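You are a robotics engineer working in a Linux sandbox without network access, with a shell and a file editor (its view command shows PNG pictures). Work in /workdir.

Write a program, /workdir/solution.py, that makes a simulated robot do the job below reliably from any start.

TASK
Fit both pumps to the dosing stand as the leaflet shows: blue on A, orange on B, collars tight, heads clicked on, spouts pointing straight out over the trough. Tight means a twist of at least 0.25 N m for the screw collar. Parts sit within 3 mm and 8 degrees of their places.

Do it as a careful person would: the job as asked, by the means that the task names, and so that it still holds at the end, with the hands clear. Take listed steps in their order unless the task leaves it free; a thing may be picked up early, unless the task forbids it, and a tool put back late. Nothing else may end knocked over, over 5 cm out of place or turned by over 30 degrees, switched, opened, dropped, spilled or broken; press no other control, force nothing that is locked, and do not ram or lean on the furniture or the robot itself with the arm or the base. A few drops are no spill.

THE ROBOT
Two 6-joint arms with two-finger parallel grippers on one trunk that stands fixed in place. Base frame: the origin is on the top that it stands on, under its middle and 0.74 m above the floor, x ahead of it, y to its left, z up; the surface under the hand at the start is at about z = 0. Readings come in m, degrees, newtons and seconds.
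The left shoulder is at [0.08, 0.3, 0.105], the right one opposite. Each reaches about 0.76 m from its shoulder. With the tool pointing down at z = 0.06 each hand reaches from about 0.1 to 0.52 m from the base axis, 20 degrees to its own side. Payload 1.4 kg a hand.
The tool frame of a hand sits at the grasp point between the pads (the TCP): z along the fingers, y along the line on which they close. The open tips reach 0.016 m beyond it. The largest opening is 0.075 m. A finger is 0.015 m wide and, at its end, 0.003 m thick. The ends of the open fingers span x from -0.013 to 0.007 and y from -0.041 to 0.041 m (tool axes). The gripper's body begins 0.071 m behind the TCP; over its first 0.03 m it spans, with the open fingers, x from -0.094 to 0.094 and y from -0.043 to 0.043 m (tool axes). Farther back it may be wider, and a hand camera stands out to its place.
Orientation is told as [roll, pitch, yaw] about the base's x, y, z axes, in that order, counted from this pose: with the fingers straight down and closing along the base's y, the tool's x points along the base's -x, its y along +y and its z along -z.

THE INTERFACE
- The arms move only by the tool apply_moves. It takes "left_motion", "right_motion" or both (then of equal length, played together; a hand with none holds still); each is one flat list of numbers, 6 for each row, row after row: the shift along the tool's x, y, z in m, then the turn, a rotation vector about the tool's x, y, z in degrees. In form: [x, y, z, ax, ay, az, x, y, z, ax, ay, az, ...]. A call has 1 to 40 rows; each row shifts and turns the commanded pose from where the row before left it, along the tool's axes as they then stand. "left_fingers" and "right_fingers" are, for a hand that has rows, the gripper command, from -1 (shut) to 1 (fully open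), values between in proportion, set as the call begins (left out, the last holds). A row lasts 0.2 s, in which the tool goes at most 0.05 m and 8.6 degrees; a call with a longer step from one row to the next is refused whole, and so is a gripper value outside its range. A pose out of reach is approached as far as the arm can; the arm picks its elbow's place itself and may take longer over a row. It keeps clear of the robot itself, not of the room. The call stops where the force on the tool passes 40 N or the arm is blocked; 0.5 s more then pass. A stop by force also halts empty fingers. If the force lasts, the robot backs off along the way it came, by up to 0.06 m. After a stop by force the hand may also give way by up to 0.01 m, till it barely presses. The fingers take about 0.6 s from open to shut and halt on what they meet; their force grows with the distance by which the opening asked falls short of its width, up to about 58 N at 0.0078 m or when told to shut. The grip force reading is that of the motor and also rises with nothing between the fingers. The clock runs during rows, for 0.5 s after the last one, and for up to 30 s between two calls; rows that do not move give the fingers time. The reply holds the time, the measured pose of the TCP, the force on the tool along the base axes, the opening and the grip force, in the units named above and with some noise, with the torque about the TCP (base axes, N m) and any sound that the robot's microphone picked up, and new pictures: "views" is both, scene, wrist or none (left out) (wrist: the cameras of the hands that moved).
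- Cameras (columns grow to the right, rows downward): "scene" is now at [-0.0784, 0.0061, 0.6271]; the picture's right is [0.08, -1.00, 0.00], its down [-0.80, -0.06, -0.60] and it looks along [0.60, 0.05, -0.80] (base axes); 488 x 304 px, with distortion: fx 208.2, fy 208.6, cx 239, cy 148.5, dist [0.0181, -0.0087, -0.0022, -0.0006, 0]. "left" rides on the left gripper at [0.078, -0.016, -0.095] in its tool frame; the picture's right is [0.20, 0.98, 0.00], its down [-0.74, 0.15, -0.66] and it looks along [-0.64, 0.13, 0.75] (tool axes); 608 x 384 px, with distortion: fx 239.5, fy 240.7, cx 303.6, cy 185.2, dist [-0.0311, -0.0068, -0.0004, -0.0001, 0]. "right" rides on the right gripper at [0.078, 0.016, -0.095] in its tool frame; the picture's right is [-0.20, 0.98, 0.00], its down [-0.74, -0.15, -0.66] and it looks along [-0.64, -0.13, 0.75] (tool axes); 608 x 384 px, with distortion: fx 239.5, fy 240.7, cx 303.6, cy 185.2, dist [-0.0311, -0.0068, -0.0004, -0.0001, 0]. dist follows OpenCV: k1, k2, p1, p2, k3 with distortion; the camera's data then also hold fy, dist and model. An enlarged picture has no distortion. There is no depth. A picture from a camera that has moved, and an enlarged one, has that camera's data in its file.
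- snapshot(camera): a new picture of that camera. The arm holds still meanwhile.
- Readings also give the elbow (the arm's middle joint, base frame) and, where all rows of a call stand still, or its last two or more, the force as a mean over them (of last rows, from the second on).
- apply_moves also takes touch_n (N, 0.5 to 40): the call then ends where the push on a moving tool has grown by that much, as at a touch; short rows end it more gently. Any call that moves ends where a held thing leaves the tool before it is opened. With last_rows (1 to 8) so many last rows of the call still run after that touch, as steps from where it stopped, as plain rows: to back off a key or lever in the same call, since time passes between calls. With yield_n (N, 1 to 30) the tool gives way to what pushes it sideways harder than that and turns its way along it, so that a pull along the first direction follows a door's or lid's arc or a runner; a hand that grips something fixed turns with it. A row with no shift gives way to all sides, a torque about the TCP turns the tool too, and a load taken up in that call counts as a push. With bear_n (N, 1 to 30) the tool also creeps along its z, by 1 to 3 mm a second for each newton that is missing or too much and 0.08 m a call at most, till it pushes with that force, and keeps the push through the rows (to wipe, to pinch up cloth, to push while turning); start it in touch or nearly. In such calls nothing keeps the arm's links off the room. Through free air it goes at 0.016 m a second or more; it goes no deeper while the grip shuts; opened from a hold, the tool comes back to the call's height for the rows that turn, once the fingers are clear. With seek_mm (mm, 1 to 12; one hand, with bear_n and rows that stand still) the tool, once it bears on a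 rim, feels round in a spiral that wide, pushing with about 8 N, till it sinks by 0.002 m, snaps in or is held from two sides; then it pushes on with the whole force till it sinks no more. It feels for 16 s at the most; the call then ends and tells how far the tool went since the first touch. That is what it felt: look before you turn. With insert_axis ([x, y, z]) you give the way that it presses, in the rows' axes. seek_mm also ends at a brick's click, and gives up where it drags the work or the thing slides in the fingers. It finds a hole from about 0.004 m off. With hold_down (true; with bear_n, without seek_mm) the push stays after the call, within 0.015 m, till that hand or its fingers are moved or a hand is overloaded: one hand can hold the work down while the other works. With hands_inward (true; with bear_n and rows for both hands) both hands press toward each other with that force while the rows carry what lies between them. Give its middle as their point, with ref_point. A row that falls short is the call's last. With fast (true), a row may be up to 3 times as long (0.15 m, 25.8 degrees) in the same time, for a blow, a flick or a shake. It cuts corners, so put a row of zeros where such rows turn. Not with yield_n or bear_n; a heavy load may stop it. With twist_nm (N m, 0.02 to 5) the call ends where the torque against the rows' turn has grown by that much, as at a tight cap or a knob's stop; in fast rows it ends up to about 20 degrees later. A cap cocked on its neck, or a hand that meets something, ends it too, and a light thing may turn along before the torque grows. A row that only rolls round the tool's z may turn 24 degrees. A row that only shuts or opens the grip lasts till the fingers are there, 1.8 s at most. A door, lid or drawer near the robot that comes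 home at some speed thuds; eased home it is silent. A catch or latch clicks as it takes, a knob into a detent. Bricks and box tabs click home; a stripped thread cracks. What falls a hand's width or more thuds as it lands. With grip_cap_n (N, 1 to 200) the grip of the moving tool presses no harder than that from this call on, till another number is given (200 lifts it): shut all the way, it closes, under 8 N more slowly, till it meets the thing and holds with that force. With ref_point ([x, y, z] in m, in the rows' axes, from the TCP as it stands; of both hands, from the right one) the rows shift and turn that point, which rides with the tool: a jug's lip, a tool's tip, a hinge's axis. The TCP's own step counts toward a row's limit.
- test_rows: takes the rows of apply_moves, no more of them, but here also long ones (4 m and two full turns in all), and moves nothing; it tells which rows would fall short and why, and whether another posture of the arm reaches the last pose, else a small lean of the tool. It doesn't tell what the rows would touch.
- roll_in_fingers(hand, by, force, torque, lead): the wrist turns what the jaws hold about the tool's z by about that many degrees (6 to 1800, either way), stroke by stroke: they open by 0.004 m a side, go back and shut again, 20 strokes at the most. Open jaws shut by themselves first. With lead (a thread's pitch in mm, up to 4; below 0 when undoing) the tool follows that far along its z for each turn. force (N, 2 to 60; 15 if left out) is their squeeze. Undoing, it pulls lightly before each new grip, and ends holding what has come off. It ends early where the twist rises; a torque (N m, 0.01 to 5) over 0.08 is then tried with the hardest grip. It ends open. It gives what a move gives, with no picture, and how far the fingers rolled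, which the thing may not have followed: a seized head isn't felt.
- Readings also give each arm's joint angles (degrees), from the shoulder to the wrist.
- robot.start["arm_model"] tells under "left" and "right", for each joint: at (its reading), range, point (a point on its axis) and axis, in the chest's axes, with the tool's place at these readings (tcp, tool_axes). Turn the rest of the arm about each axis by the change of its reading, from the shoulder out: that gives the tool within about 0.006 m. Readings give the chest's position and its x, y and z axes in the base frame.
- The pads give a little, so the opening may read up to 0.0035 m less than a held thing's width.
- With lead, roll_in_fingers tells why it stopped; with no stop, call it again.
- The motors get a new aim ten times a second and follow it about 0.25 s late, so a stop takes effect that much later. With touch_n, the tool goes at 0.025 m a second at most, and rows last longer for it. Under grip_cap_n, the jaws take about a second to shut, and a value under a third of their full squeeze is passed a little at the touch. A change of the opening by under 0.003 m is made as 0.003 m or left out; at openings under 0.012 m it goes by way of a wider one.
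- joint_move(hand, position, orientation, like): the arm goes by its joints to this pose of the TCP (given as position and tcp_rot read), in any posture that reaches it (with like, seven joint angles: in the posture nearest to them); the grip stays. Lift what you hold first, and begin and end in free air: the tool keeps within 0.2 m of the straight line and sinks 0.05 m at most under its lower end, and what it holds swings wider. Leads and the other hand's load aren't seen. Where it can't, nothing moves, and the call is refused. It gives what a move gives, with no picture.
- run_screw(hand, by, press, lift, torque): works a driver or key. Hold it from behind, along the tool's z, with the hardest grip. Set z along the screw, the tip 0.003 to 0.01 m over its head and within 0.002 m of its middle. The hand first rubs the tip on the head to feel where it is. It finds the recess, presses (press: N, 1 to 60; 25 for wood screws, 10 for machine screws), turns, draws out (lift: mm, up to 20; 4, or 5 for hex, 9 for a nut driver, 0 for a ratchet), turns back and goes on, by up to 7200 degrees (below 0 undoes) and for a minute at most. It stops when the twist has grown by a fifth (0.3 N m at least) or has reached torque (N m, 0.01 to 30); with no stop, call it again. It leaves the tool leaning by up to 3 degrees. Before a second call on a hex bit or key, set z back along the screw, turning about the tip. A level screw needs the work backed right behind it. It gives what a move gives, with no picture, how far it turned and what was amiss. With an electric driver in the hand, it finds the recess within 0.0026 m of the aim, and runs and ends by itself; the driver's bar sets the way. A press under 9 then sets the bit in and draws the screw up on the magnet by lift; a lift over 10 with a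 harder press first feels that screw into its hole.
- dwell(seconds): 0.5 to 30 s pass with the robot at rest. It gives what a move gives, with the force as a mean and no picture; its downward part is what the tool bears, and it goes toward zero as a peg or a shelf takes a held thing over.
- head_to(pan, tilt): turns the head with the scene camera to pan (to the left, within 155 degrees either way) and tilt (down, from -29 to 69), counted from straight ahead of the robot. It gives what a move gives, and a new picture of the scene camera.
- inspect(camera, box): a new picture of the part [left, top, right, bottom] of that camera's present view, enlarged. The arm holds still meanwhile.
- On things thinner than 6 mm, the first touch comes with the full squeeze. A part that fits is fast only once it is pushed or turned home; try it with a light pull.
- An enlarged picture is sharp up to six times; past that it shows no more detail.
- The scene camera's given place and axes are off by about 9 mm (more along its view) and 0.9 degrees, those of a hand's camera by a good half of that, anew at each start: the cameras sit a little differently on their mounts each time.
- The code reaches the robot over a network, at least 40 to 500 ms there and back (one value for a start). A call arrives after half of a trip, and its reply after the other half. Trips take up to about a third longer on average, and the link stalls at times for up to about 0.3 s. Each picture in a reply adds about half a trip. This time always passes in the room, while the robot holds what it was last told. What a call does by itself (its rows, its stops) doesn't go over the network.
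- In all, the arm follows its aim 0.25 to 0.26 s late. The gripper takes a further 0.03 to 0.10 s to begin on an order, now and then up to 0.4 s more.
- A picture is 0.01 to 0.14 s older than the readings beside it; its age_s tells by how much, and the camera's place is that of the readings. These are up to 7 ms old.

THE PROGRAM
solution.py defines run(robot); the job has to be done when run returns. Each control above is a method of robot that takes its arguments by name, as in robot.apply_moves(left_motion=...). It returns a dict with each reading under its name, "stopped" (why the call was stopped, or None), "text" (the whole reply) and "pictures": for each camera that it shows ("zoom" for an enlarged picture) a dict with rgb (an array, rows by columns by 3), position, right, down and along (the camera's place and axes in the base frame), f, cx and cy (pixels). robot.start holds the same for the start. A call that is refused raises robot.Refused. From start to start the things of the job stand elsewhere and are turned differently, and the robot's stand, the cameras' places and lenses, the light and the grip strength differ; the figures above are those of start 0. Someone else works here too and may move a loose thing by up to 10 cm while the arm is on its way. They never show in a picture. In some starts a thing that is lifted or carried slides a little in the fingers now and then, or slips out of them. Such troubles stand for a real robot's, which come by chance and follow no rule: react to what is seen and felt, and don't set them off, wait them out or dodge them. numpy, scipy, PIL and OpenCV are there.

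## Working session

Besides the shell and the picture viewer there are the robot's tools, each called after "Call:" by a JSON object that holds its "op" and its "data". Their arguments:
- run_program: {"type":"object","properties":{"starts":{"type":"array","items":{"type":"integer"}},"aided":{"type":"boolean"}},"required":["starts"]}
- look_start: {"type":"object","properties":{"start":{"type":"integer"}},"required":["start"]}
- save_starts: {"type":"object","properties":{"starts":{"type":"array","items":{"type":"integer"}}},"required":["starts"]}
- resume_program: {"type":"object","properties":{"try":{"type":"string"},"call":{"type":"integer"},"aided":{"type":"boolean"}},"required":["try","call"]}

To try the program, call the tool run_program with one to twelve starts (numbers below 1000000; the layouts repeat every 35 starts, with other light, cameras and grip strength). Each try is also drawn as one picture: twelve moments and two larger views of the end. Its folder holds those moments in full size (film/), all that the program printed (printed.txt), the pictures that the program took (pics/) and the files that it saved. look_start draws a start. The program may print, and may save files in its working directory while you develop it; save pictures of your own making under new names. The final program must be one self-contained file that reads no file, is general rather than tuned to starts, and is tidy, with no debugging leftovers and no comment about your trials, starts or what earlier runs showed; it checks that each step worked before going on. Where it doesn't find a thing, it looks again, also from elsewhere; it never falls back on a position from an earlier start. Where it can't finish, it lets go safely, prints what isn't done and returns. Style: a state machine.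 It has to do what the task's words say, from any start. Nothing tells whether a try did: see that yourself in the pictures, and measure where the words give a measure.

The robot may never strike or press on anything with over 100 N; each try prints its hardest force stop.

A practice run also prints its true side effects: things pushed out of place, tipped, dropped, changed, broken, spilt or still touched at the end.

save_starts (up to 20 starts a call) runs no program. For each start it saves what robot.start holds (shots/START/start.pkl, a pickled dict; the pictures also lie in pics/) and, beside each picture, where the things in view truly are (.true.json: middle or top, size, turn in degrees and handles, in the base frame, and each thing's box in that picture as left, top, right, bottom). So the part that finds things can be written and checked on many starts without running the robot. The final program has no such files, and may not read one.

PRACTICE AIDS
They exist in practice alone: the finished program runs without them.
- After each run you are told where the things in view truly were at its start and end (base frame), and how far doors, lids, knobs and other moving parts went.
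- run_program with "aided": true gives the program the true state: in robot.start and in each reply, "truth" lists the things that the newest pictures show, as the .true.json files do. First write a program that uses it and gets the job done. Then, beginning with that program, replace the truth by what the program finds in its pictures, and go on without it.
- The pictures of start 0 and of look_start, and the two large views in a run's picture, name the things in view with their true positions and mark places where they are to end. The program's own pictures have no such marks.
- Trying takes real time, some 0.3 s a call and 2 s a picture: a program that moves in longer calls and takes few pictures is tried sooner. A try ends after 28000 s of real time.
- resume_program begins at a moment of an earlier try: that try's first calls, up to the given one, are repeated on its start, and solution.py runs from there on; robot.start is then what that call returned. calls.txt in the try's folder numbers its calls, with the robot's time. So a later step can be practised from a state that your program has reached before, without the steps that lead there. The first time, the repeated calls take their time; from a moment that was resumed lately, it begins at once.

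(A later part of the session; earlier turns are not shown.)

```bash
cd /workdir && cat src/70_job.py
```

```text
# ---------------------------------------------------------------- the job

# For each kind of part, in mm: the height of its seat over the neck; how far over that it comes clear of the pump;
# how far over that an edge of it can catch; and the height of that edge in the part.
SEATS = {'barrel': (0, 97, 41, -41), 'collar': (-13, 72.5, 45.2, 17.8), 'ring': (7, 52.5, 43, 0),
         'head': (49.8, 10, 9.5, 0)}
THREAD_DEPTH = 9 * MM
THREAD_TURN = 1090 * DEG
PIN_LENGTH = 9.5 * MM
TIGHT = 0.65    # The twist to be read on a tight collar: twice what is asked, and the joints' friction.
# Where a part that catches is tried next, along and across the hand camera's line of sight.
FUMBLES = np.array([(0, 0), (0, 0), (1.2, 0), (-1.2, 0), (0.6, 1), (-0.6, -1), (-0.6, 1), (0.6, -1),
                    (2.3, 0), (-2.3, 0)]) * MM


class Step:
    """One line of the leaflet: a part of this kind goes on the pump of this paint."""

    def __init__(self, scene, name, paint):
        self.name, self.paint = name, paint
        self.choices = [part for part in scene.parts if part.kind.name == name and part.kind.paint in (paint, BLACK)]
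        self.base = scene.stand if name == 'barrel' else scene.barrels[paint]
        height, self.entry, self.catch, self.edge = np.multiply(SEATS[name], MM)
        self.local = (frame(origin=NECKS[paint]) @ spin(EZ, heading(TO_TROUGH)) if name == 'barrel'
                      else shift(z=height))
        self.travel = THREAD_DEPTH * (name == 'collar')
        self.part = None
        self.done = False
        self.setbacks = self.regrips = self.searches = self.turned = 0
        self.doubted = set()

    @property
    def seat(self):
        return self.base.pose @ self.local

    def assume(self, part, height):
        """Takes it that the part is on the pump, this far above its seat."""
        self.part, part.known = part, True
        part.put(self.base, self.local @ shift(z=height), part.play(np.array([0.6, 0.6, 2]), np.array([1.5, 1.5, 3])))

    def __str__(self):
        return f'the {self.name} of the {PAINT_NAMES[self.paint]} pump'


class Job:
    """A state machine: each state is a method that returns the next one."""

    def __init__(self, robot):
        self.scene = Scene(robot)
        self.planner = Planner(self.scene)
        self.steps = [Step(self.scene, name, paint) for name in SEATS for paint in PAINT_NAMES]
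        self.step, self.arm = self.steps[0], self.scene.arms[0]
        self.part = self.plan = self.stroke = None
        self.looked_over = False
        self.state = self.begin

    def advance(self):
        try:
            self.state = self.state()
        except (Setback, ValueError) as setback:
            print(f'Setback with {self.step}: {setback}')
            self.step.setbacks += 1
            self.state = self.recover if self.step.setbacks <= 12 else self.give_up

    # Finding and choosing

    def begin(self):
        for arm in self.scene.arms:
            arm.glide(tool_pose((0.36, 0.3 * arm.side, 0.2), 0, 20 * DEG), 25 * MM)
            self.park(arm)
        self.scene.survey()
        for arm in self.scene.arms:
            self.search_with([arm])
            self.search_with([arm])
        return self.choose

    def search(self):
        """Looks for the part from ever new places, and now and then whether it has fallen onto its pump."""
        step = self.step
        step.searches += 1
        if step.searches % 5:
            self.search_with(self.scene.arms)
        else:
            step.assume(min(step.choices, key=lambda part: part.known), step.travel)
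        return self.choose

    def choose(self):
        if all(step.done for step in self.steps):
            return self.finish
        self.step = step = next(step for step in self.steps if not step.done)
        if not self.scene.stand.known:
            raise Setback('the stand is nowhere to be seen')
        if step.part:
            self.part = step.part
            return self.check
        parts = [part for part in step.choices if part in self.scene.loose_parts()]
        if not parts:
            return self.search
        options = []
        for part in parts:
            seatings = self.planner.seatings(part, step)
            plan = self.planner.direct(part, postures_of(part), seatings)
            if plan:
                options.append((plan.cost, part, plan))
            if not plan or plan.cost > 5:
                cost, plan, _, _ = self.planner.aside(part, self.planner.picks(part), seatings)
                options.append((cost + 2 + step.regrips, part, plan))
        _, self.part, self.plan = min(options, key=lambda option: option[0])
        return self.approach

    # Taking and carrying

    def approach(self):
        part, plan = self.part, self.plan
        if plan is None:
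            raise Setback('neither hand can take it')
        self.arm = arm = plan.arm
        self.looked_over = False
        part.reframe(inverse(part.pose) @ plan.pose)
        arm.set_jaws(plan.grips.width + SLACK)
        self.travel(arm, backed_off(part.pose @ plan.tool, HOVER))
        self.heed(self.scene.look(arm.camera))
        self.heed(self.scene.look(arm.camera, part.corners), part)
        arm.settle(backed_off(part.pose @ plan.tool, 25 * MM), 2 * MM)
        return self.grasp

    def grasp(self):
        arm, part, plan = self.arm, self.part, self.plan
        arm.settle(part.pose @ plan.tool, 2 * MM)
        self.heed(self.scene.look(arm.camera, part.corners))
        arm.settle(part.pose @ plan.tool, MM)
        arm.set_jaws(0, 30)
        if abs(arm.opening - plan.grips.width) > 5 * MM:
            raise Setback('the jaws did not close on it')
        part.attach(arm.tool)
        arm.load = part
        return self.turn_head if part is self.step.part else self.lift

    def lift(self):
        self.withdraw()
        self.find_in_hand(2.5, 6.0)
        return self.carry

    def carry(self):
        arm, part, step = self.arm, self.part, self.step
        turns = spin(EZ, np.arange(0, 360 if part.kind.round else 1, 5) * DEG)
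        costs = self.planner.rate_seating(arm, part, step.seat @ inverse(part.local @ turns), step,
                                          self.plan.grips.width + SLACK)
        if not self.plan.grips.for_fitting or costs.min() > 4 + self.plan.cost:
            return self.set_aside
        part.reframe(turns[costs.argmin()])
        self.travel(arm, self.tool_over_seat(step.entry + 10 * MM))
        self.find_in_hand(1.0, 3.0)
        self.heed(self.scene.look(arm.camera))
        return getattr(self, 'fit_' + step.name)

    def set_aside(self):
        self.step.regrips += 1
        if self.step.regrips > 8:
            return self.give_up
        self.lay_down(self.planner.seatings(self.part, self.step))
        return self.choose if self.part.known else self.review

    # Fitting

    def fit_barrel(self):
        self.align(103 * MM, -97 * MM, 2 * MM)
        self.watch()
        self.align(101 * MM, -97 * MM, 2 * MM)
        self.lower_to(58 * MM)
        self.enter()
        self.lower_to(MM, 15 * MM)
        return self.release

    def fit_collar(self):
        self.pass_pin()
        self.enter()
        self.lower_to(20 * MM)
        self.watch()
        self.align(15.5 * MM, 0.0, MM)
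        return self.release

    def fit_ring(self):
        self.pass_pin()
        self.enter()
        self.lower_to(4 * MM, 15 * MM)
        return self.release

    def fit_head(self):
        arm = self.arm
        arm.set_jaws(0)
        for offset in FUMBLES:
            self.align(14 * MM, 0.0, 2 * MM)
            self.watch()
            self.align(11.5 * MM, 0.0, 0.5 * MM, offset)
            arm.glide(self.tool_over_seat(6 * MM, offset), 2 * MM, False)
            for force in (5, 9):
                arm.push(self.tool_over_seat(6 * MM, offset), self.point_of_part(0.0), force)
            self.watch()
            if self.height() < 7.7 * MM:
                return self.press
            arm.glide(self.tool_over_seat(14 * MM), free=False)
        raise Setback('it does not go onto the pin')

    def press(self):
        arm, socket = self.arm, self.point_of_part(0.0)
        replies = (arm.push(self.tool_over_seat(3 * MM), socket, force)['text'] for force in range(13, 32, 3))
        if not any('snap' in reply or 'click' in reply for reply in replies):
            self.watch()
            if self.height() > 1.5 * MM:
                raise Setback('it does not click on')
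        self.step.part = self.part
        arm.push(self.tool_over_seat(self.height()), socket, -6)
        self.watch()
        if self.height() > 3 * MM:
            self.step.part = None
            raise Setback('it comes off under a light pull')
        return self.turn_head

    def turn_head(self):
        """Brings the spout of a head that is clicked on straight out over the trough."""
        for _ in range(4):
            if abs(self.misfit()[5]) < 2 * DEG:
                break
            self.arm.glide(self.tool_over_seat(self.height()), free=False)
            self.watch()
        return self.release

    def release(self):
        self.arm.relax()
        self.arm.set_jaws(self.plan.grips.width + SLACK)
        self.arm.load = None
        self.step.assume(self.part, self.step.travel)
        self.withdraw()
        return self.check

    def check(self):
        """Makes sure that a part that was left on the pump sits as it should."""
        step, part = self.step, self.part
        if not self.find_on_pump():
            step.part, part.known = None, False
            raise Setback('it is not to be seen')
        misfit = self.misfit()
        if misfit[2] > step.travel + 3 * MM or length(misfit[3:5]) > 8 * DEG:
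            step.part = None
            part.attach(self.scene.room)
            raise Setback('it does not sit right')
        if step.name == 'collar':
            return self.take_collar
        if step.name == 'head' and abs(misfit[5]) > 4.5 * DEG:
            step.regrips += 1
            self.plan = self.planner.direct(part, [part.pose], self.planner.seatings(part, step))
            return self.approach if step.regrips <= 8 else self.give_up
        step.done = True
        return self.choose

    # Screwing a collar down

    def take_collar(self):
        self.arm, self.stroke = self.planner.stroke(self.part, self.step)
        self.step.turned = 0.0
        self.arm.set_jaws(COLLAR_WIDTH + SLACK)
        self.travel(self.arm, shift(z=HOVER) @ self.stroke_poses()[-1])
        self.watch()
        self.arm.glide(self.stroke_poses()[-1])
        return self.screw

    def screw(self):
        arm, step = self.arm, self.step
        self.scene.stand.loosen(spread_of(np.array([0.4, 0.4, 0]), np.array([0, 0, 0.2])))
        self.part.loosen(self.part.play(np.array([0.2, 0.2, 1.0]), 0.4))
        self.watch(False)
        if self.height() / THREAD_DEPTH > 1.3 - 0.7 * step.turned / THREAD_TURN:
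            raise Setback('it does not draw down')
        arm.drive(arm.postures(self.stroke_poses()[::-1]))
        self.watch(False)
        poses = self.stroke_poses()
        arm.settle(poses[0], 1.2 * MM, PAD)
        arm.set_jaws(0, 40)
        if abs(arm.opening - COLLAR_WIDTH) > 5 * MM:
            raise Setback('the jaws did not close on it')
        left = self.height()
        step.turned += Grips.AZIMUTHS[len(poses) - 1]
        poses = shift(z=-np.minimum(np.linspace(0, 1.2 * MM, len(poses)), max(left, 0))) @ poses
        swing = (6 if left > 2 * MM else 3.5) * DEG
        poses = [pose for a, b in zip(poses, poses[1:]) for pose in steps_between(a, b, 0.01, swing)]
        if not arm.drive(arm.postures(np.array(poses)), False, twist_nm=0.25) and left < 3.5 * MM:
            return self.tighten
        arm.set_jaws(COLLAR_WIDTH + SLACK)
        return self.screw

    def tighten(self):
        arm, part = self.arm, self.part
        axis = inverse(arm.tool.pose) @ part.pose
        for _ in range(10):
            arm.send([arm.aim @ axis @ spin(EZ, -2 * DEG) @ inverse(axis)], 0, grip_cap_n=200)
            if arm.moment[2] > TIGHT:
                self.step.done = True
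                break
        arm.relax()
        arm.set_jaws(COLLAR_WIDTH + SLACK)
        if not self.step.done:
            return self.screw
        self.scene.stand.loosen(spread_of(np.array([1, 1, 0]), np.array([0, 0, 0.6])))
        part.loosen(part.play(np.array([0.2, 0.2, 1.0]), 0.4))
        self.withdraw()
        self.watch()
        return self.choose

    # Setbacks and the end

    def recover(self):
        """Gets the hand clear of whatever it was doing."""
        arm, part, step = self.arm, self.arm.load, self.step
        self.planner.shun(arm)
        arm.relax()
        if part and (part is step.part or abs(arm.opening - self.plan.grips.width) > 0.4 * self.plan.grips.width):
            part.attach(self.scene.room)
            part.known, arm.load = False, None
            if length(self.misfit()[:2]) < 10 * MM:
                step.assume(part, step.travel)
        if not arm.load:
            arm.set_jaws(arm.opening + SLACK)
        if self.planner.gaps(arm, arm.joints[None])[0] < 15 * MM:
            self.withdraw()
        return self.review

    def review(self):
        """Looks everything over anew."""
        self.scene.find_fixtures()
        for arm in self.scene.arms:
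            self.park(arm)
        self.scene.survey()
        if not self.arm.load:
            return self.choose
        self.find_in_hand(4.0, 15.0)
        return self.carry

    def give_up(self):
        with contextlib.suppress(Setback, ValueError):
            self.recover()
            if self.arm.load:
                self.lay_down([])
            self.park(self.arm)
        print('Not done:', ', '.join(str(step) for step in self.steps if not step.done))

    def finish(self):
        """Takes the hands away, and then checks the heads once more."""
        for arm in self.scene.arms:
            self.park(arm)
        if self.looked_over:
            return print('Both pumps are fitted.')
        self.looked_over = True
        self.scene.find_fixtures()
        for step in self.steps:
            step.done = step.name != 'head'
        return self.choose

    # Moving a part over its pump

    def tool_over_seat(self, height, offset=(0, 0)):
        across = self.arm.tool.pose[:3, 1]
        aside = frame(origin=np.dot(offset, [np.cross(across, EZ), across]))
        return aside @ self.step.seat @ shift(z=height) @ inverse(self.part.local)

    def point_of_part(self, height):
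        return carry(self.part.local, EZ * height)

    def misfit(self):
        """The shift and the turn from the seat to the part."""
        pose = inverse(self.step.seat) @ self.part.pose
        yaw = heading(pose[:, 0])
        return twist_of(pose @ spin(EZ, -yaw)) + (0, 0, 0, 0, 0, yaw)

    def height(self):
        return self.misfit()[2]

    def stroke_poses(self):
        neck = self.scene.stand.pose @ frame(origin=NECKS[self.step.paint])
        return neck @ shift(z=carry(inverse(neck), self.part.pose[:3, 3])[2]) @ self.stroke

    def align(self, height, level, tolerance, offset=(0, 0)):
        """Holds the part at that height over its seat; the tolerance is for that level of the part."""
        self.arm.settle(self.tool_over_seat(height, offset), tolerance, self.point_of_part(level))

    def lower_to(self, height, shortfall=8 * MM):
        self.arm.glide(self.tool_over_seat(height), 4 * MM, False)
        if self.height() > height + shortfall:
            raise Setback('it sticks on its way down')

    def pass_pin(self):
        step = self.step
        self.align(step.entry + 4 * MM, step.edge, 2 * MM)
        self.watch()
        self.align(step.catch + PIN_LENGTH + 3 * MM, step.edge, 1.2 * MM)

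    def enter(self):
        """Lowers the part past the height at which it can catch; if it does, tries again beside the aim."""
        step = self.step
        for offset in FUMBLES:
            self.watch()
            self.align(step.catch + 3 * MM, step.edge, 0.5 * MM, offset)
            self.arm.glide(self.tool_over_seat(step.catch - 10 * MM, offset), 3 * MM, False)
            if self.height() < step.catch - 5 * MM:
                return
            self.arm.glide(self.tool_over_seat(step.catch + 3 * MM), free=False)
        raise Setback('it catches on its way down')

    def lay_down(self, seatings):
        """Sets the held part down on a free spot, if possible one from which it can be fitted."""
        arm, part, plan = self.arm, self.part, self.plan
        _, plan, held, resting = self.planner.aside(part, [Plan(0.0, arm, part.pose, plan.grips, inverse(part.local))],
                                                    seatings)
        if plan is None:
            raise Setback('there is no room to set it down')
        self.travel(arm, backed_off(held @ plan.tool, HOVER))
        if seatings:
            self.find_in_hand(1.0, 3.0)
            self.heed(self.scene.look(arm.camera))
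        arm.settle(shift(z=8 * MM) @ held @ inverse(part.local), 2 * MM)
        arm.glide(held @ inverse(part.local), 4 * MM, False)
        arm.set_jaws(plan.grips.width + SLACK)
        arm.load = None
        part.attach(self.scene.room)
        self.withdraw()
        part.put(self.scene.room, resting, part.play(3, 6))
        part.known = self.scene.look(arm.camera, part.corners).get(part, False)

    # Looking

    def slacken(self, millimetres, degrees):
        """Allows that the held part has slid or turned between the jaws by about this much."""
        arm, part, middle = self.arm, self.part, self.plan.grips.middle
        pivot = transfer(frame(origin=middle[:3, 3]))
        part.loosen(pivot @ part.play(millimetres, degrees) @ pivot.T)
        ends = carry(middle, [EZ * 0.01, -EZ * 0.01])
        across = part.local[1, :3]
        gains = np.hstack([[across, across], np.cross(ends, across)]) @ part.gain_from(arm.tool)
        self.scene.room.measure(gains, -carry(part.local, ends)[:, 1], np.eye(2) * (0.6 * MM) ** 2)

    def find_in_hand(self, millimetres, degrees):
        self.slacken(millimetres, degrees)
        self.heed(self.scene.refine(self.arm.camera.take(self.part.corners), [self.part]), self.part)

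    def find_on_pump(self):
        """Seeks the part where it should be, and then where it may have caught."""
        for height in (np.clip(self.height(), 0, self.step.travel), self.step.catch):
            self.step.assume(self.part, height)
            if self.look_at_pump([self.arm.camera, self.scene.camera]).get(self.part):
                return True
        return False

    def look_at_pump(self, cameras):
        """Looks closely at the part and the pump that it goes on, and tells what any of the cameras found."""
        neck = self.scene.stand.pose @ frame(origin=NECKS[self.step.paint])
        points = np.vstack([self.part.corners, carry(neck, circle(0.025, -0.016))])
        verdicts = {}
        for camera in cameras:
            if camera.faces(neck[:3, 3]):
                for thing, found in self.scene.look(camera, points[points[:, 2] > 0.09]).items():
                    verdicts[thing] = found or verdicts.get(thing, False)
        return verdicts

    def watch(self, also_from_head=True):
        if self.arm.load:
            self.slacken(0.5, 1.5)
        self.heed(self.look_at_pump([self.arm.camera] + [self.scene.camera] * also_from_head))

    def heed(self, verdicts, needed=None):
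        """A thing that wasn't found is a setback: always if it is needed, else once in a step."""
        missed = {thing for thing, found in verdicts.items() if not found} - self.step.doubted
        if needed and not verdicts.get(needed):
            missed.add(needed)
            needed.known = needed.parent is not self.scene.room
        self.step.doubted |= missed
        if missed:
            raise Setback('not found where expected: ' + ', '.join(sorted(thing.name for thing in missed)))

    def search_with(self, arms):
        self.arm, pose = self.planner.vantage(arms)
        self.travel(self.arm, pose)
        self.scene.search(self.arm.camera)

    # Moving the arms

    def withdraw(self):
        self.arm.glide(self.planner.way_out(self.arm), 8 * MM, False)

    def travel(self, arm, pose):
        for other in self.scene.arms:
            if other is not arm:
                self.park(other)
        arm.drive(self.planner.route(arm, arm.postures(pose)))

    def park(self, arm):
        pose = tool_pose((0.14, 0.56 * arm.side, 0.2), 72 * DEG * arm.side, 20 * DEG)
        if length(arm.tool.pose[:3, 3] - pose[:3, 3]) > 0.04:
            arm.drive(self.planner.route(arm, arm.postures(pose)))


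def run(robot):
    job = Job(robot)
    while job.state:
        job.advance()
```

```bash
cd /workdir && cat src/50_scene.py src/45_arm.py
```

```text
# ---------------------------------------------------------------- the table and what is on it

PAINT_NAMES = {BLUE: 'blue', ORANGE: 'orange'}
RING_HEIGHTS = {BLUE: 12, ORANGE: 27}


class Scene:
    """Keeps track of all things, from whatever picture is handed in."""

    TILES = [grid([0.13, 0.52], [y - 0.2, y + 0.2], [0.0]) for y in (0.0, 0.32, -0.32)]
    SPOTS = grid(np.arange(0.1, 0.56, 0.03), np.arange(-0.54, 0.55, 0.03), [0.015])
    STANDING = spread_of(np.array([8, 8, 0.15]), np.array([0.05, 0.05, 3]))

    def __init__(self, robot):
        self.room = Room()
        self.arms = [Arm(robot, self.room, name) for name in SIDES]
        lens = View(robot.head_to(pan=0, tilt=57)['pictures']['scene'])
        self.camera = Camera(robot, 'scene', lens, self.room, lens.told, spread_of(np.array([6, 6, 10]), 0.9))
        self.stand = Thing(self.room, stand_kind(), 'stand')
        self.boards = [Thing(self.room, board_kind(side), name + ' board') for name, side in SIDES.items()]
        self.leaflet = Thing(self.room, leaflet_kind(), 'leaflet')
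        self.ranges = {self.stand: ((0.12, 0.5), (-0.3, 0.31), (0, 360)),
                       self.boards[0]: ((0.15, 0.55), (-0.05, 0.51), (-138, -41)),
                       self.boards[1]: ((0.15, 0.55), (-0.5, 0.06), (-138, -41)),
                       self.leaflet: ((0.4, 0.75), (-0.35, 0.36), (-126, -50))}
        self.fixtures = list(self.ranges)
        self.barrels = self.pair(barrel_kind)
        self.rings = self.pair(lambda paint: ring_kind(paint, RING_HEIGHTS[paint]))
        self.heads = self.pair(head_kind)
        collar = collar_kind()
        self.collars = [Thing(self.room, collar, 'collar') for _ in PAINT_NAMES]
        self.parts = [*self.barrels.values(), *self.collars, *self.rings.values(), *self.heads.values()]
        self.unseen = np.ones(len(self.SPOTS))
        for arm in self.arms:
            self.refine(arm.camera.lens, arm.fingers)

    def pair(self, kind_of):
        kinds = {paint: kind_of(paint) for paint in PAINT_NAMES}
        return {paint: Thing(self.room, kind, f'{PAINT_NAMES[paint]} {kind.name}') for paint, kind in kinds.items()}

    def things(self, but=()):
        return [thing for thing in self.fixtures + self.parts if thing.known and thing not in but]

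    def bodies(self, camera, but=()):
        """All that may hide something from that camera, as shapes with their poses in the room."""
        things = self.things(but) + [finger for arm in self.arms for finger in arm.fingers if finger not in but]
        return ([thing.body for thing in things] + [(FOOTING, np.eye(4))]
                + [body for arm in self.arms for body in arm.casings(camera)])

    def ground(self, points):
        """The height of the table or the board under each point."""
        height = np.zeros(points.shape[:-1])
        for board in self.boards:
            if board.known:
                height[(np.abs(carry(inverse(board.pose), points)[..., :2]) < (0.095, 0.1)).all(-1)] = BOARD_TOP
        return height

    def clearance(self, centres, radii, but=()):
        """How far each ball is from the nearest thing, up to 40 mm."""
        flat, radii = centres.reshape(-1, 3), np.broadcast_to(radii, centres.shape[:-1]).ravel()
        gaps = np.minimum(flat[:, 2] - radii, 40 * MM)
        squares = (flat ** 2).sum(1)
        for pose, blocks in [(np.eye(4), FOOTING_BLOCKS)] + [(t.pose, t.kind.blocks) for t in self.things(but)]:
            for block in blocks:
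                middle = carry(pose, block.pose[:3, 3])
                near = np.flatnonzero(squares - 2 * (flat @ middle) + middle @ middle
                                      < (block.radius + radii + gaps) ** 2)
                if len(near):
                    gaps[near] = np.minimum(gaps[near], block.distance(pose, flat[near]) - radii[near])
        return gaps.reshape(centres.shape[:-1])

    def showing(self, view, thing):
        """How many edge samples of a thing should show in a view, and which share of all that is."""
        to_camera = inverse(view.pose)
        others = [(shape, to_camera @ pose) for shape, pose in self.bodies(view.camera, [thing])]
        edges = Edges(view, thing.kind.shape, to_camera @ thing.pose, others)
        return len(edges.points), len(edges.points) / edges.expected

    def fit(self, view, things, play=0.0):
        """Fits things to a view as far as the doubt about them, and this play, lets them move."""
        to_camera = inverse(view.pose)
        bodies = [(thing.kind.shape, to_camera @ thing.pose) for thing in things]
        others = [(shape, to_camera @ pose) for shape, pose in self.bodies(view.camera, things)]
        gains = np.vstack([thing.gain_from(view.camera) for thing in things])
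        prior = gains @ self.room.covariance @ gains.T + block_diag(*[self.blur(*body) + play for body in bodies])
        return gains, prior, best_fit(view, bodies, others, prior)

    def refine(self, view, things):
        """Learns from where these things show. Tells, for each that is in view, whether it was found."""
        shares = {thing: self.showing(view, thing) for thing in things}
        tracked = [thing for thing in things if shares[thing][0] >= 25]
        missed = []
        while tracked:
            gains, prior, fit = self.fit(view, tracked)
            if fit.support.min() >= 0.6:
                self.room.learn(gains, prior, fit.twists, fit.covariance)
                break
            missed.append(tracked.pop(fit.support.argmin()))
        return {thing: thing in tracked or self.retrace(view, thing)
                for thing in things if thing in tracked or (thing in missed and shares[thing][1] > 0.3)}

    def retrace(self, view, thing):
        """Seeks a thing close to where it was, as if it had been nudged."""
        play = self.STANDING if thing in self.fixtures else thing.play(4, 10)
        gains, prior, fit = self.fit(view, [thing], play)
        if fit.support[0] < 0.78 or fit.hits[0] < 25:
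            return False
        thing.loosen(play)
        self.room.learn(gains, prior, fit.twists, fit.covariance)
        return True

    @staticmethod
    def blur(shape, pose):
        """The doubt that a good fit leaves, most of it in the distance."""
        sight = inverse(pose)[:3, 3] - shape.middle
        deep = np.concatenate([sight * (0.002 + 0.12 * MM / min(shape.radius, 0.05)), np.zeros(3)])
        return spread_of(0.1 + 0.3 * length(sight), 0.012 / shape.radius) + np.outer(deep, deep)

    def look(self, camera, points=None):
        """Looks at these points, or all round, and learns from whatever shows."""
        return self.refine(camera.take(points), self.things())

    def in_sight(self, camera, pose):
        """Which spots of the table a camera sees well from that pose."""
        points, rays = carry(inverse(pose), self.SPOTS), pose[:3, 3] - self.SPOTS
        seen = (camera.lens.within(camera.lens.pixels(points), 20) & (points[:, 2] > 0.03)
                & (rays[:, 2] > 0.5 * length(rays)))
        passed = self.SPOTS[seen] + rays[seen] / rays[seen, 2:] * np.linspace(0.015, 0.08, 5)[:, None, None]
        seen[seen] = (self.clearance(passed, 0.0, self.parts) > 10 * MM).all(0)
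        return seen

    def search(self, camera):
        """Looks all round with that camera, also for what is missing."""
        view = camera.take()
        self.refine(view, self.things())
        self.unseen[self.in_sight(camera, camera.pose)] *= 0.1
        self.find_parts([view])

    def find_fixtures(self):
        view = self.camera.take()
        verdicts = self.refine(view, [thing for thing in self.fixtures if thing.known])
        missing = [thing for thing in self.fixtures if not verdicts.get(thing, thing.known)]
        for thing in missing:
            thing.known = False
        for thing in missing:
            pose, support = find_fixture(view, thing.kind, *self.ranges[thing], self.bodies(self.camera, self.parts))
            thing.put(self.room, on_table(*pose[:2, 3], heading(pose[:, 0])), self.STANDING)
            thing.known = support > 0.6
        self.refine(view, [thing for thing in missing if thing.known])

    def loose_parts(self):
        return [part for part in self.parts if part.known and part.parent is self.room]

    def missing_parts(self):
        return [part for part in self.parts if not part.known]

    def survey(self):
        """Looks over the whole table with the head's camera."""
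        self.find_fixtures()
        views = [self.camera.take(tile) for tile in self.TILES]
        verdicts = [self.refine(view, self.things()) for view in views]
        for part in self.loose_parts():
            votes = [verdict[part] for verdict in verdicts if part in verdict]
            part.known = any(votes) or not votes
        self.find_parts(views)
        self.unseen[:] = 1.0
        self.search(self.camera)

    def sightings(self, view, paint, near=None):
        """For each patch of that paint, how each missing kind would explain it."""
        search = Search(view, self.bodies(view.camera), self.ground)
        kinds = dict.fromkeys(part.kind for part in self.missing_parts() if part.kind.paint == paint)
        patches = search.patches(paint) if kinds else []
        if near is not None:
            patches = [patch for patch in patches if length(view.ground(patch[0], near[2]) - near) < 0.045]
        found = [(kind, search.sighting(kind, *patch)) for patch in patches for kind in kinds]
        return [(sighting.score, kind, sighting, view) for kind, sighting in found if sighting]

    def find_parts(self, views):
        """Seeks the missing parts in these views, and confirms each find in an enlarged picture."""
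        for paint in (BLUE, ORANGE, BLACK):
            leads = [lead for view in views for lead in self.sightings(view, paint)]
            tried = []
            for score, kind, sighting, view in sorted(leads, key=lambda lead: -lead[0]):
                spot = carry(sighting.pose, kind.anchor)
                if score < 0.4 or all(part.kind is not kind for part in self.missing_parts()):
                    continue
                if any(length(spot - old) < 0.025 for old in tried):
                    continue
                tried.append(spot)
                close = view.camera.take(np.vstack([carry(sighting.pose, kind.shape.corners),
                                                    spot + grid([-0.04, 0.04], [-0.04, 0.04], [0])]))
                self.refine(close, self.things())
                score, kind, sighting, _ = max(self.sightings(close, paint, spot), key=lambda lead: lead[0],
                                               default=(0, None, None, None))
                if score > 0.66:
                    part = next(part for part in self.missing_parts() if part.kind is kind)
                    part.put(close.camera, inverse(close.pose) @ sighting.pose, sighting.covariance + spread_of(0.5, 1))
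                    part.attach(self.room)
                    part.known = True
# ---------------------------------------------------------------- cameras and arms

class Setback(Exception):
    """A step did not go as it should."""


class Camera(Place):
    FINEST = 0.2 * MM    # The least that a pixel is to span; the models are no truer than that.

    def __init__(self, robot, name, lens, parent, local, covariance, arm=None):
        super().__init__(parent, local, covariance)
        self.robot, self.name, self.lens, self.arm = robot, name, lens, arm
        self.told_mount = local
        lens.camera = self

    def take(self, points=None):
        """A new view: the whole one, or enlarged to what holds these points of the room."""
        if points is None:
            view = View(self.robot.snapshot(camera=self.name)['pictures'][self.name], self)
        else:
            view = View(self.robot.inspect(camera=self.name, box=self.box(points))['pictures']['zoom'], self)
        if self.arm:
            self.arm.take_in_pose(view.told @ inverse(self.told_mount), self.arm.joints, 0.2 * DEG)
        return view

    def faces(self, point):
        return angle_between(carry(inverse(self.pose), point), EZ) < 45 * DEG

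    def box(self, points):
        size = np.array([self.lens.width, self.lens.height])
        points = carry(inverse(self.pose), points)
        pixels = np.clip(self.lens.pixels(points), 0, size)
        least = max(1 / 6, self.lens.focal[0] * self.FINEST / max(points[:, 2].mean(), 0.06))
        half = size / 2 * np.clip((np.ptp(pixels, axis=0) / size).max() * 1.2 + 0.03, least, 0.95)
        middle = np.clip((pixels.min(0) + pixels.max(0)) / 2, half, size - half)
        return np.clip([middle - half, middle + half], 0, size).ravel().tolist()


class Arm:
    """Moves one arm. Its poses are true ones, as far as the cameras have shown them; postures are as read."""

    WANDER = spread_of(1.0, 0.25)
    JITTER = spread_of(0.12, 0.08)

    def __init__(self, robot, room, name):
        self.robot, self.name, self.side = robot, name, SIDES[name]
        self.mounting = shift(0.06, 0.3 * self.side)
        self.foot = Place(room, self.mounting, spread_of(2.5, 0.6))
        self.linkage = Linkage(self.foot)
        self.flange = Place(self.linkage, np.eye(4), spread_of(3, 1.7))
        self.tool = Place(self.flange, np.eye(4), self.WANDER)
        self.fingers = [Thing(self.tool, finger_kind(side), 'finger') for side in (1, -1)]
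        self.load = None
        self.take_in(robot.start)
        self.lag = Lag(self.reading)
        lens = View(robot.start['pictures'][name])
        self.camera = Camera(robot, name, lens, self.tool, inverse(self.reading) @ lens.told,
                             spread_of(np.array([3, 3, 6]), 0.45), self)

    @property
    def joints(self):
        return self.linkage.joints

    @property
    def aim(self):
        return self.lag.aim.pose

    def take_in(self, reply):
        tilt = Rotation.from_euler('xyz', reply[self.name + '_tcp_rot'], degrees=True).as_matrix()
        swing, shoulder, _, elbow, pitch, bend, roll = reply[self.name + '_joint angles']
        joints = np.array([-self.side * swing, shoulder, elbow, pitch, self.side * (bend - 90), self.side * roll])
        self.take_in_pose(frame(tilt, reply[self.name + '_position']) @ TOOL_DOWN, joints * DEG, 0.04 * DEG)
        self.opening = reply[self.name + '_width']
        self.force = np.array(reply[self.name + '_ft_force'])
        self.moment = np.array(reply[self.name + '_moment'])
        for side, finger in zip((1, -1), self.fingers):
            finger.local = shift(y=side * self.opening / 2)

    def take_in_pose(self, reading, joints, doubt):
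        """Takes in a reading of the tool's pose, together with joint angles that are that doubtful."""
        self.reading = reading
        links = self.mounting @ link_poses(joints)
        slopes = joint_slopes(links)
        joints = joints + slopes.T @ np.linalg.solve(slopes @ slopes.T + spread_of(0.08, 0.04) / doubt ** 2,
                                                     twist_of(inverse(links[-1]) @ reading))
        kept = np.exp(-length(joints - self.joints))
        self.tool.local = nudge(twist_of(self.tool.local) * kept)
        self.tool.loosen(self.WANDER * (1 - kept ** 2) + self.JITTER, kept)
        self.linkage.set(joints)

    def postures(self, poses):
        """The postures that bring the tool truly to these poses."""
        joints = solve_joints(inverse(self.foot.pose) @ poses @ inverse(self.flange.local @ self.tool.local))
        return joints - self.linkage.error(joints - self.linkage.errors[:6])

    def links(self, postures):
        links = self.foot.pose @ self.linkage.links(postures)
        links[-1] = links[-1] @ self.flange.local @ self.tool.local
        return links

    def casings(self, camera):
        """What of this arm, fingers aside, may hide things from that camera."""
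        links = self.links(self.joints)
        bodies = [(PALM, links[-1])] + [(shape, links[k]) for k, shape in LINK_CASINGS.items()]
        return bodies[:3] if camera is self.camera else bodies + [(HAND_CASING, links[-1])]

    def balls(self, postures, opening):
        """Centres (for each posture) and radii of balls that fill the hand and the forearm."""
        links = self.links(postures)
        sets = [(links[-1], jaw_balls(opening)), (links[-1], HAND_BALLS * (1, self.side, 1, 1))]
        sets += [(links[k], balls) for k, balls in LINK_BALLS.items()]
        return (np.concatenate([carry(link, balls[:, :3]) for link, balls in sets], -2),
                np.concatenate([balls[:, 3] for _, balls in sets]))

    def send(self, aims, opening=None, **options):
        """One call, with a row for each of these commanded poses. Only a stop on twist is no setback."""
        rows = []
        for before, after in zip([self.aim, *aims], aims):
            rows += (twist_of(inverse(before) @ after) / (1, 1, 1, DEG, DEG, DEG)).round(7).tolist()
        options[self.name + '_motion'] = rows
        if opening is not None:
            options[self.name + '_fingers'] = float(np.clip(2 * opening / WIDEST - 1, -1, 1))
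        try:
            reply = self.robot.apply_moves(**options)
        except self.robot.Refused as refusal:
            raise Setback(f'a move was refused: {refusal}') from refusal
        self.take_in(reply)
        self.lag.aim.reframe(inverse(self.aim) @ aims[-1])
        if reply['stopped']:
            self.lag.aim.put(self.lag.room, self.reading, spread_of(1.5, 0.5))
            if 'torque' not in reply['stopped']:
                raise Setback(reply['stopped'])
        return reply

    def command(self, postures, **options):
        """Commands these postures, one a row if they are close enough. Gives the last reply."""
        aims = [self.aim]
        for aim in self.mounting @ link_poses(np.asarray(postures))[-1]:
            aims += steps_between(aims[-1], aim, 48 * MM, 8.3 * DEG)
        for first in range(1, len(aims), 40):
            reply = self.send(aims[first:first + 40], **options)
            if reply['stopped']:
                break
        return reply

    def drive(self, postures, free=True, **options):
        """Goes through the postures, and tells whether to the end.

        Each joint is led by as much as it lags; moves in free air teach how much that is.
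        """
        postures = np.asarray(postures)
        if joint_room(postures).min() < min(joint_room(self.joints), 0) - DEG:
            raise Setback('a pose is out of reach')
        ways = [np.zeros(6)]
        for step in np.diff([self.joints, *postures], axis=0):
            ways.append(np.clip(ways[-1] + step / (0.08 * DEG), -1, 1))
        ways = np.rint(ways[1:])
        self.lag.leave(length(postures[-1] - self.joints))
        if self.command(postures + self.lag.at(postures, ways), **options)['stopped']:
            return False
        if free:
            self.lag.learn(postures[-1], ways[-1], postures[-1] - self.joints)
        return True

    def push(self, pose, point, force):
        """Has a point of the tool, which rests on something in that pose, bear down on it without tilting."""
        posture = self.postures(pose)
        down = -force * pose[2, :3]
        torques = np.concatenate([down, np.cross(point, down)]) @ joint_slopes(link_poses(posture))
        aim = self.mounting @ link_poses(posture + self.lag.at(posture, 0) + torques / JOINT_STIFFNESS)[-1]
        return self.send(steps_between(self.aim, aim, 6 * MM, 2 * DEG))

    def glide(self, pose, stride=12 * MM, free=True):
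        """Takes the tool straight to that pose."""
        self.drive(self.postures(np.array(steps_between(self.tool.pose, pose, stride, 4 * DEG))), free)

    def settle(self, pose, tolerance=0.8 * MM, point=np.zeros(3)):
        """Glides there, and again, until that point of the tool is close enough; height counts less."""
        for attempt in range(8):
            miss = length((carry(pose, point) - carry(self.tool.pose, point)) * (1, 1, 0.6))
            tilt = length(turn_of(inverse(pose) @ self.tool.pose))
            if max(miss / tolerance, tilt / DEG) < 1 + 0.3 * max(attempt - 3, 0):
                return
            if attempt > 2 and miss > 5 * MM:
                raise Setback(f'something holds the {self.name} hand back')
            self.glide(pose)

    def relax(self):
        """Stops pressing on whatever the hand has met."""
        self.send(steps_between(self.aim, self.reading, 10 * MM, 4 * DEG))

    def set_jaws(self, opening, force=200):
        self.send([self.aim] * 2, opening, grip_cap_n=force)
```

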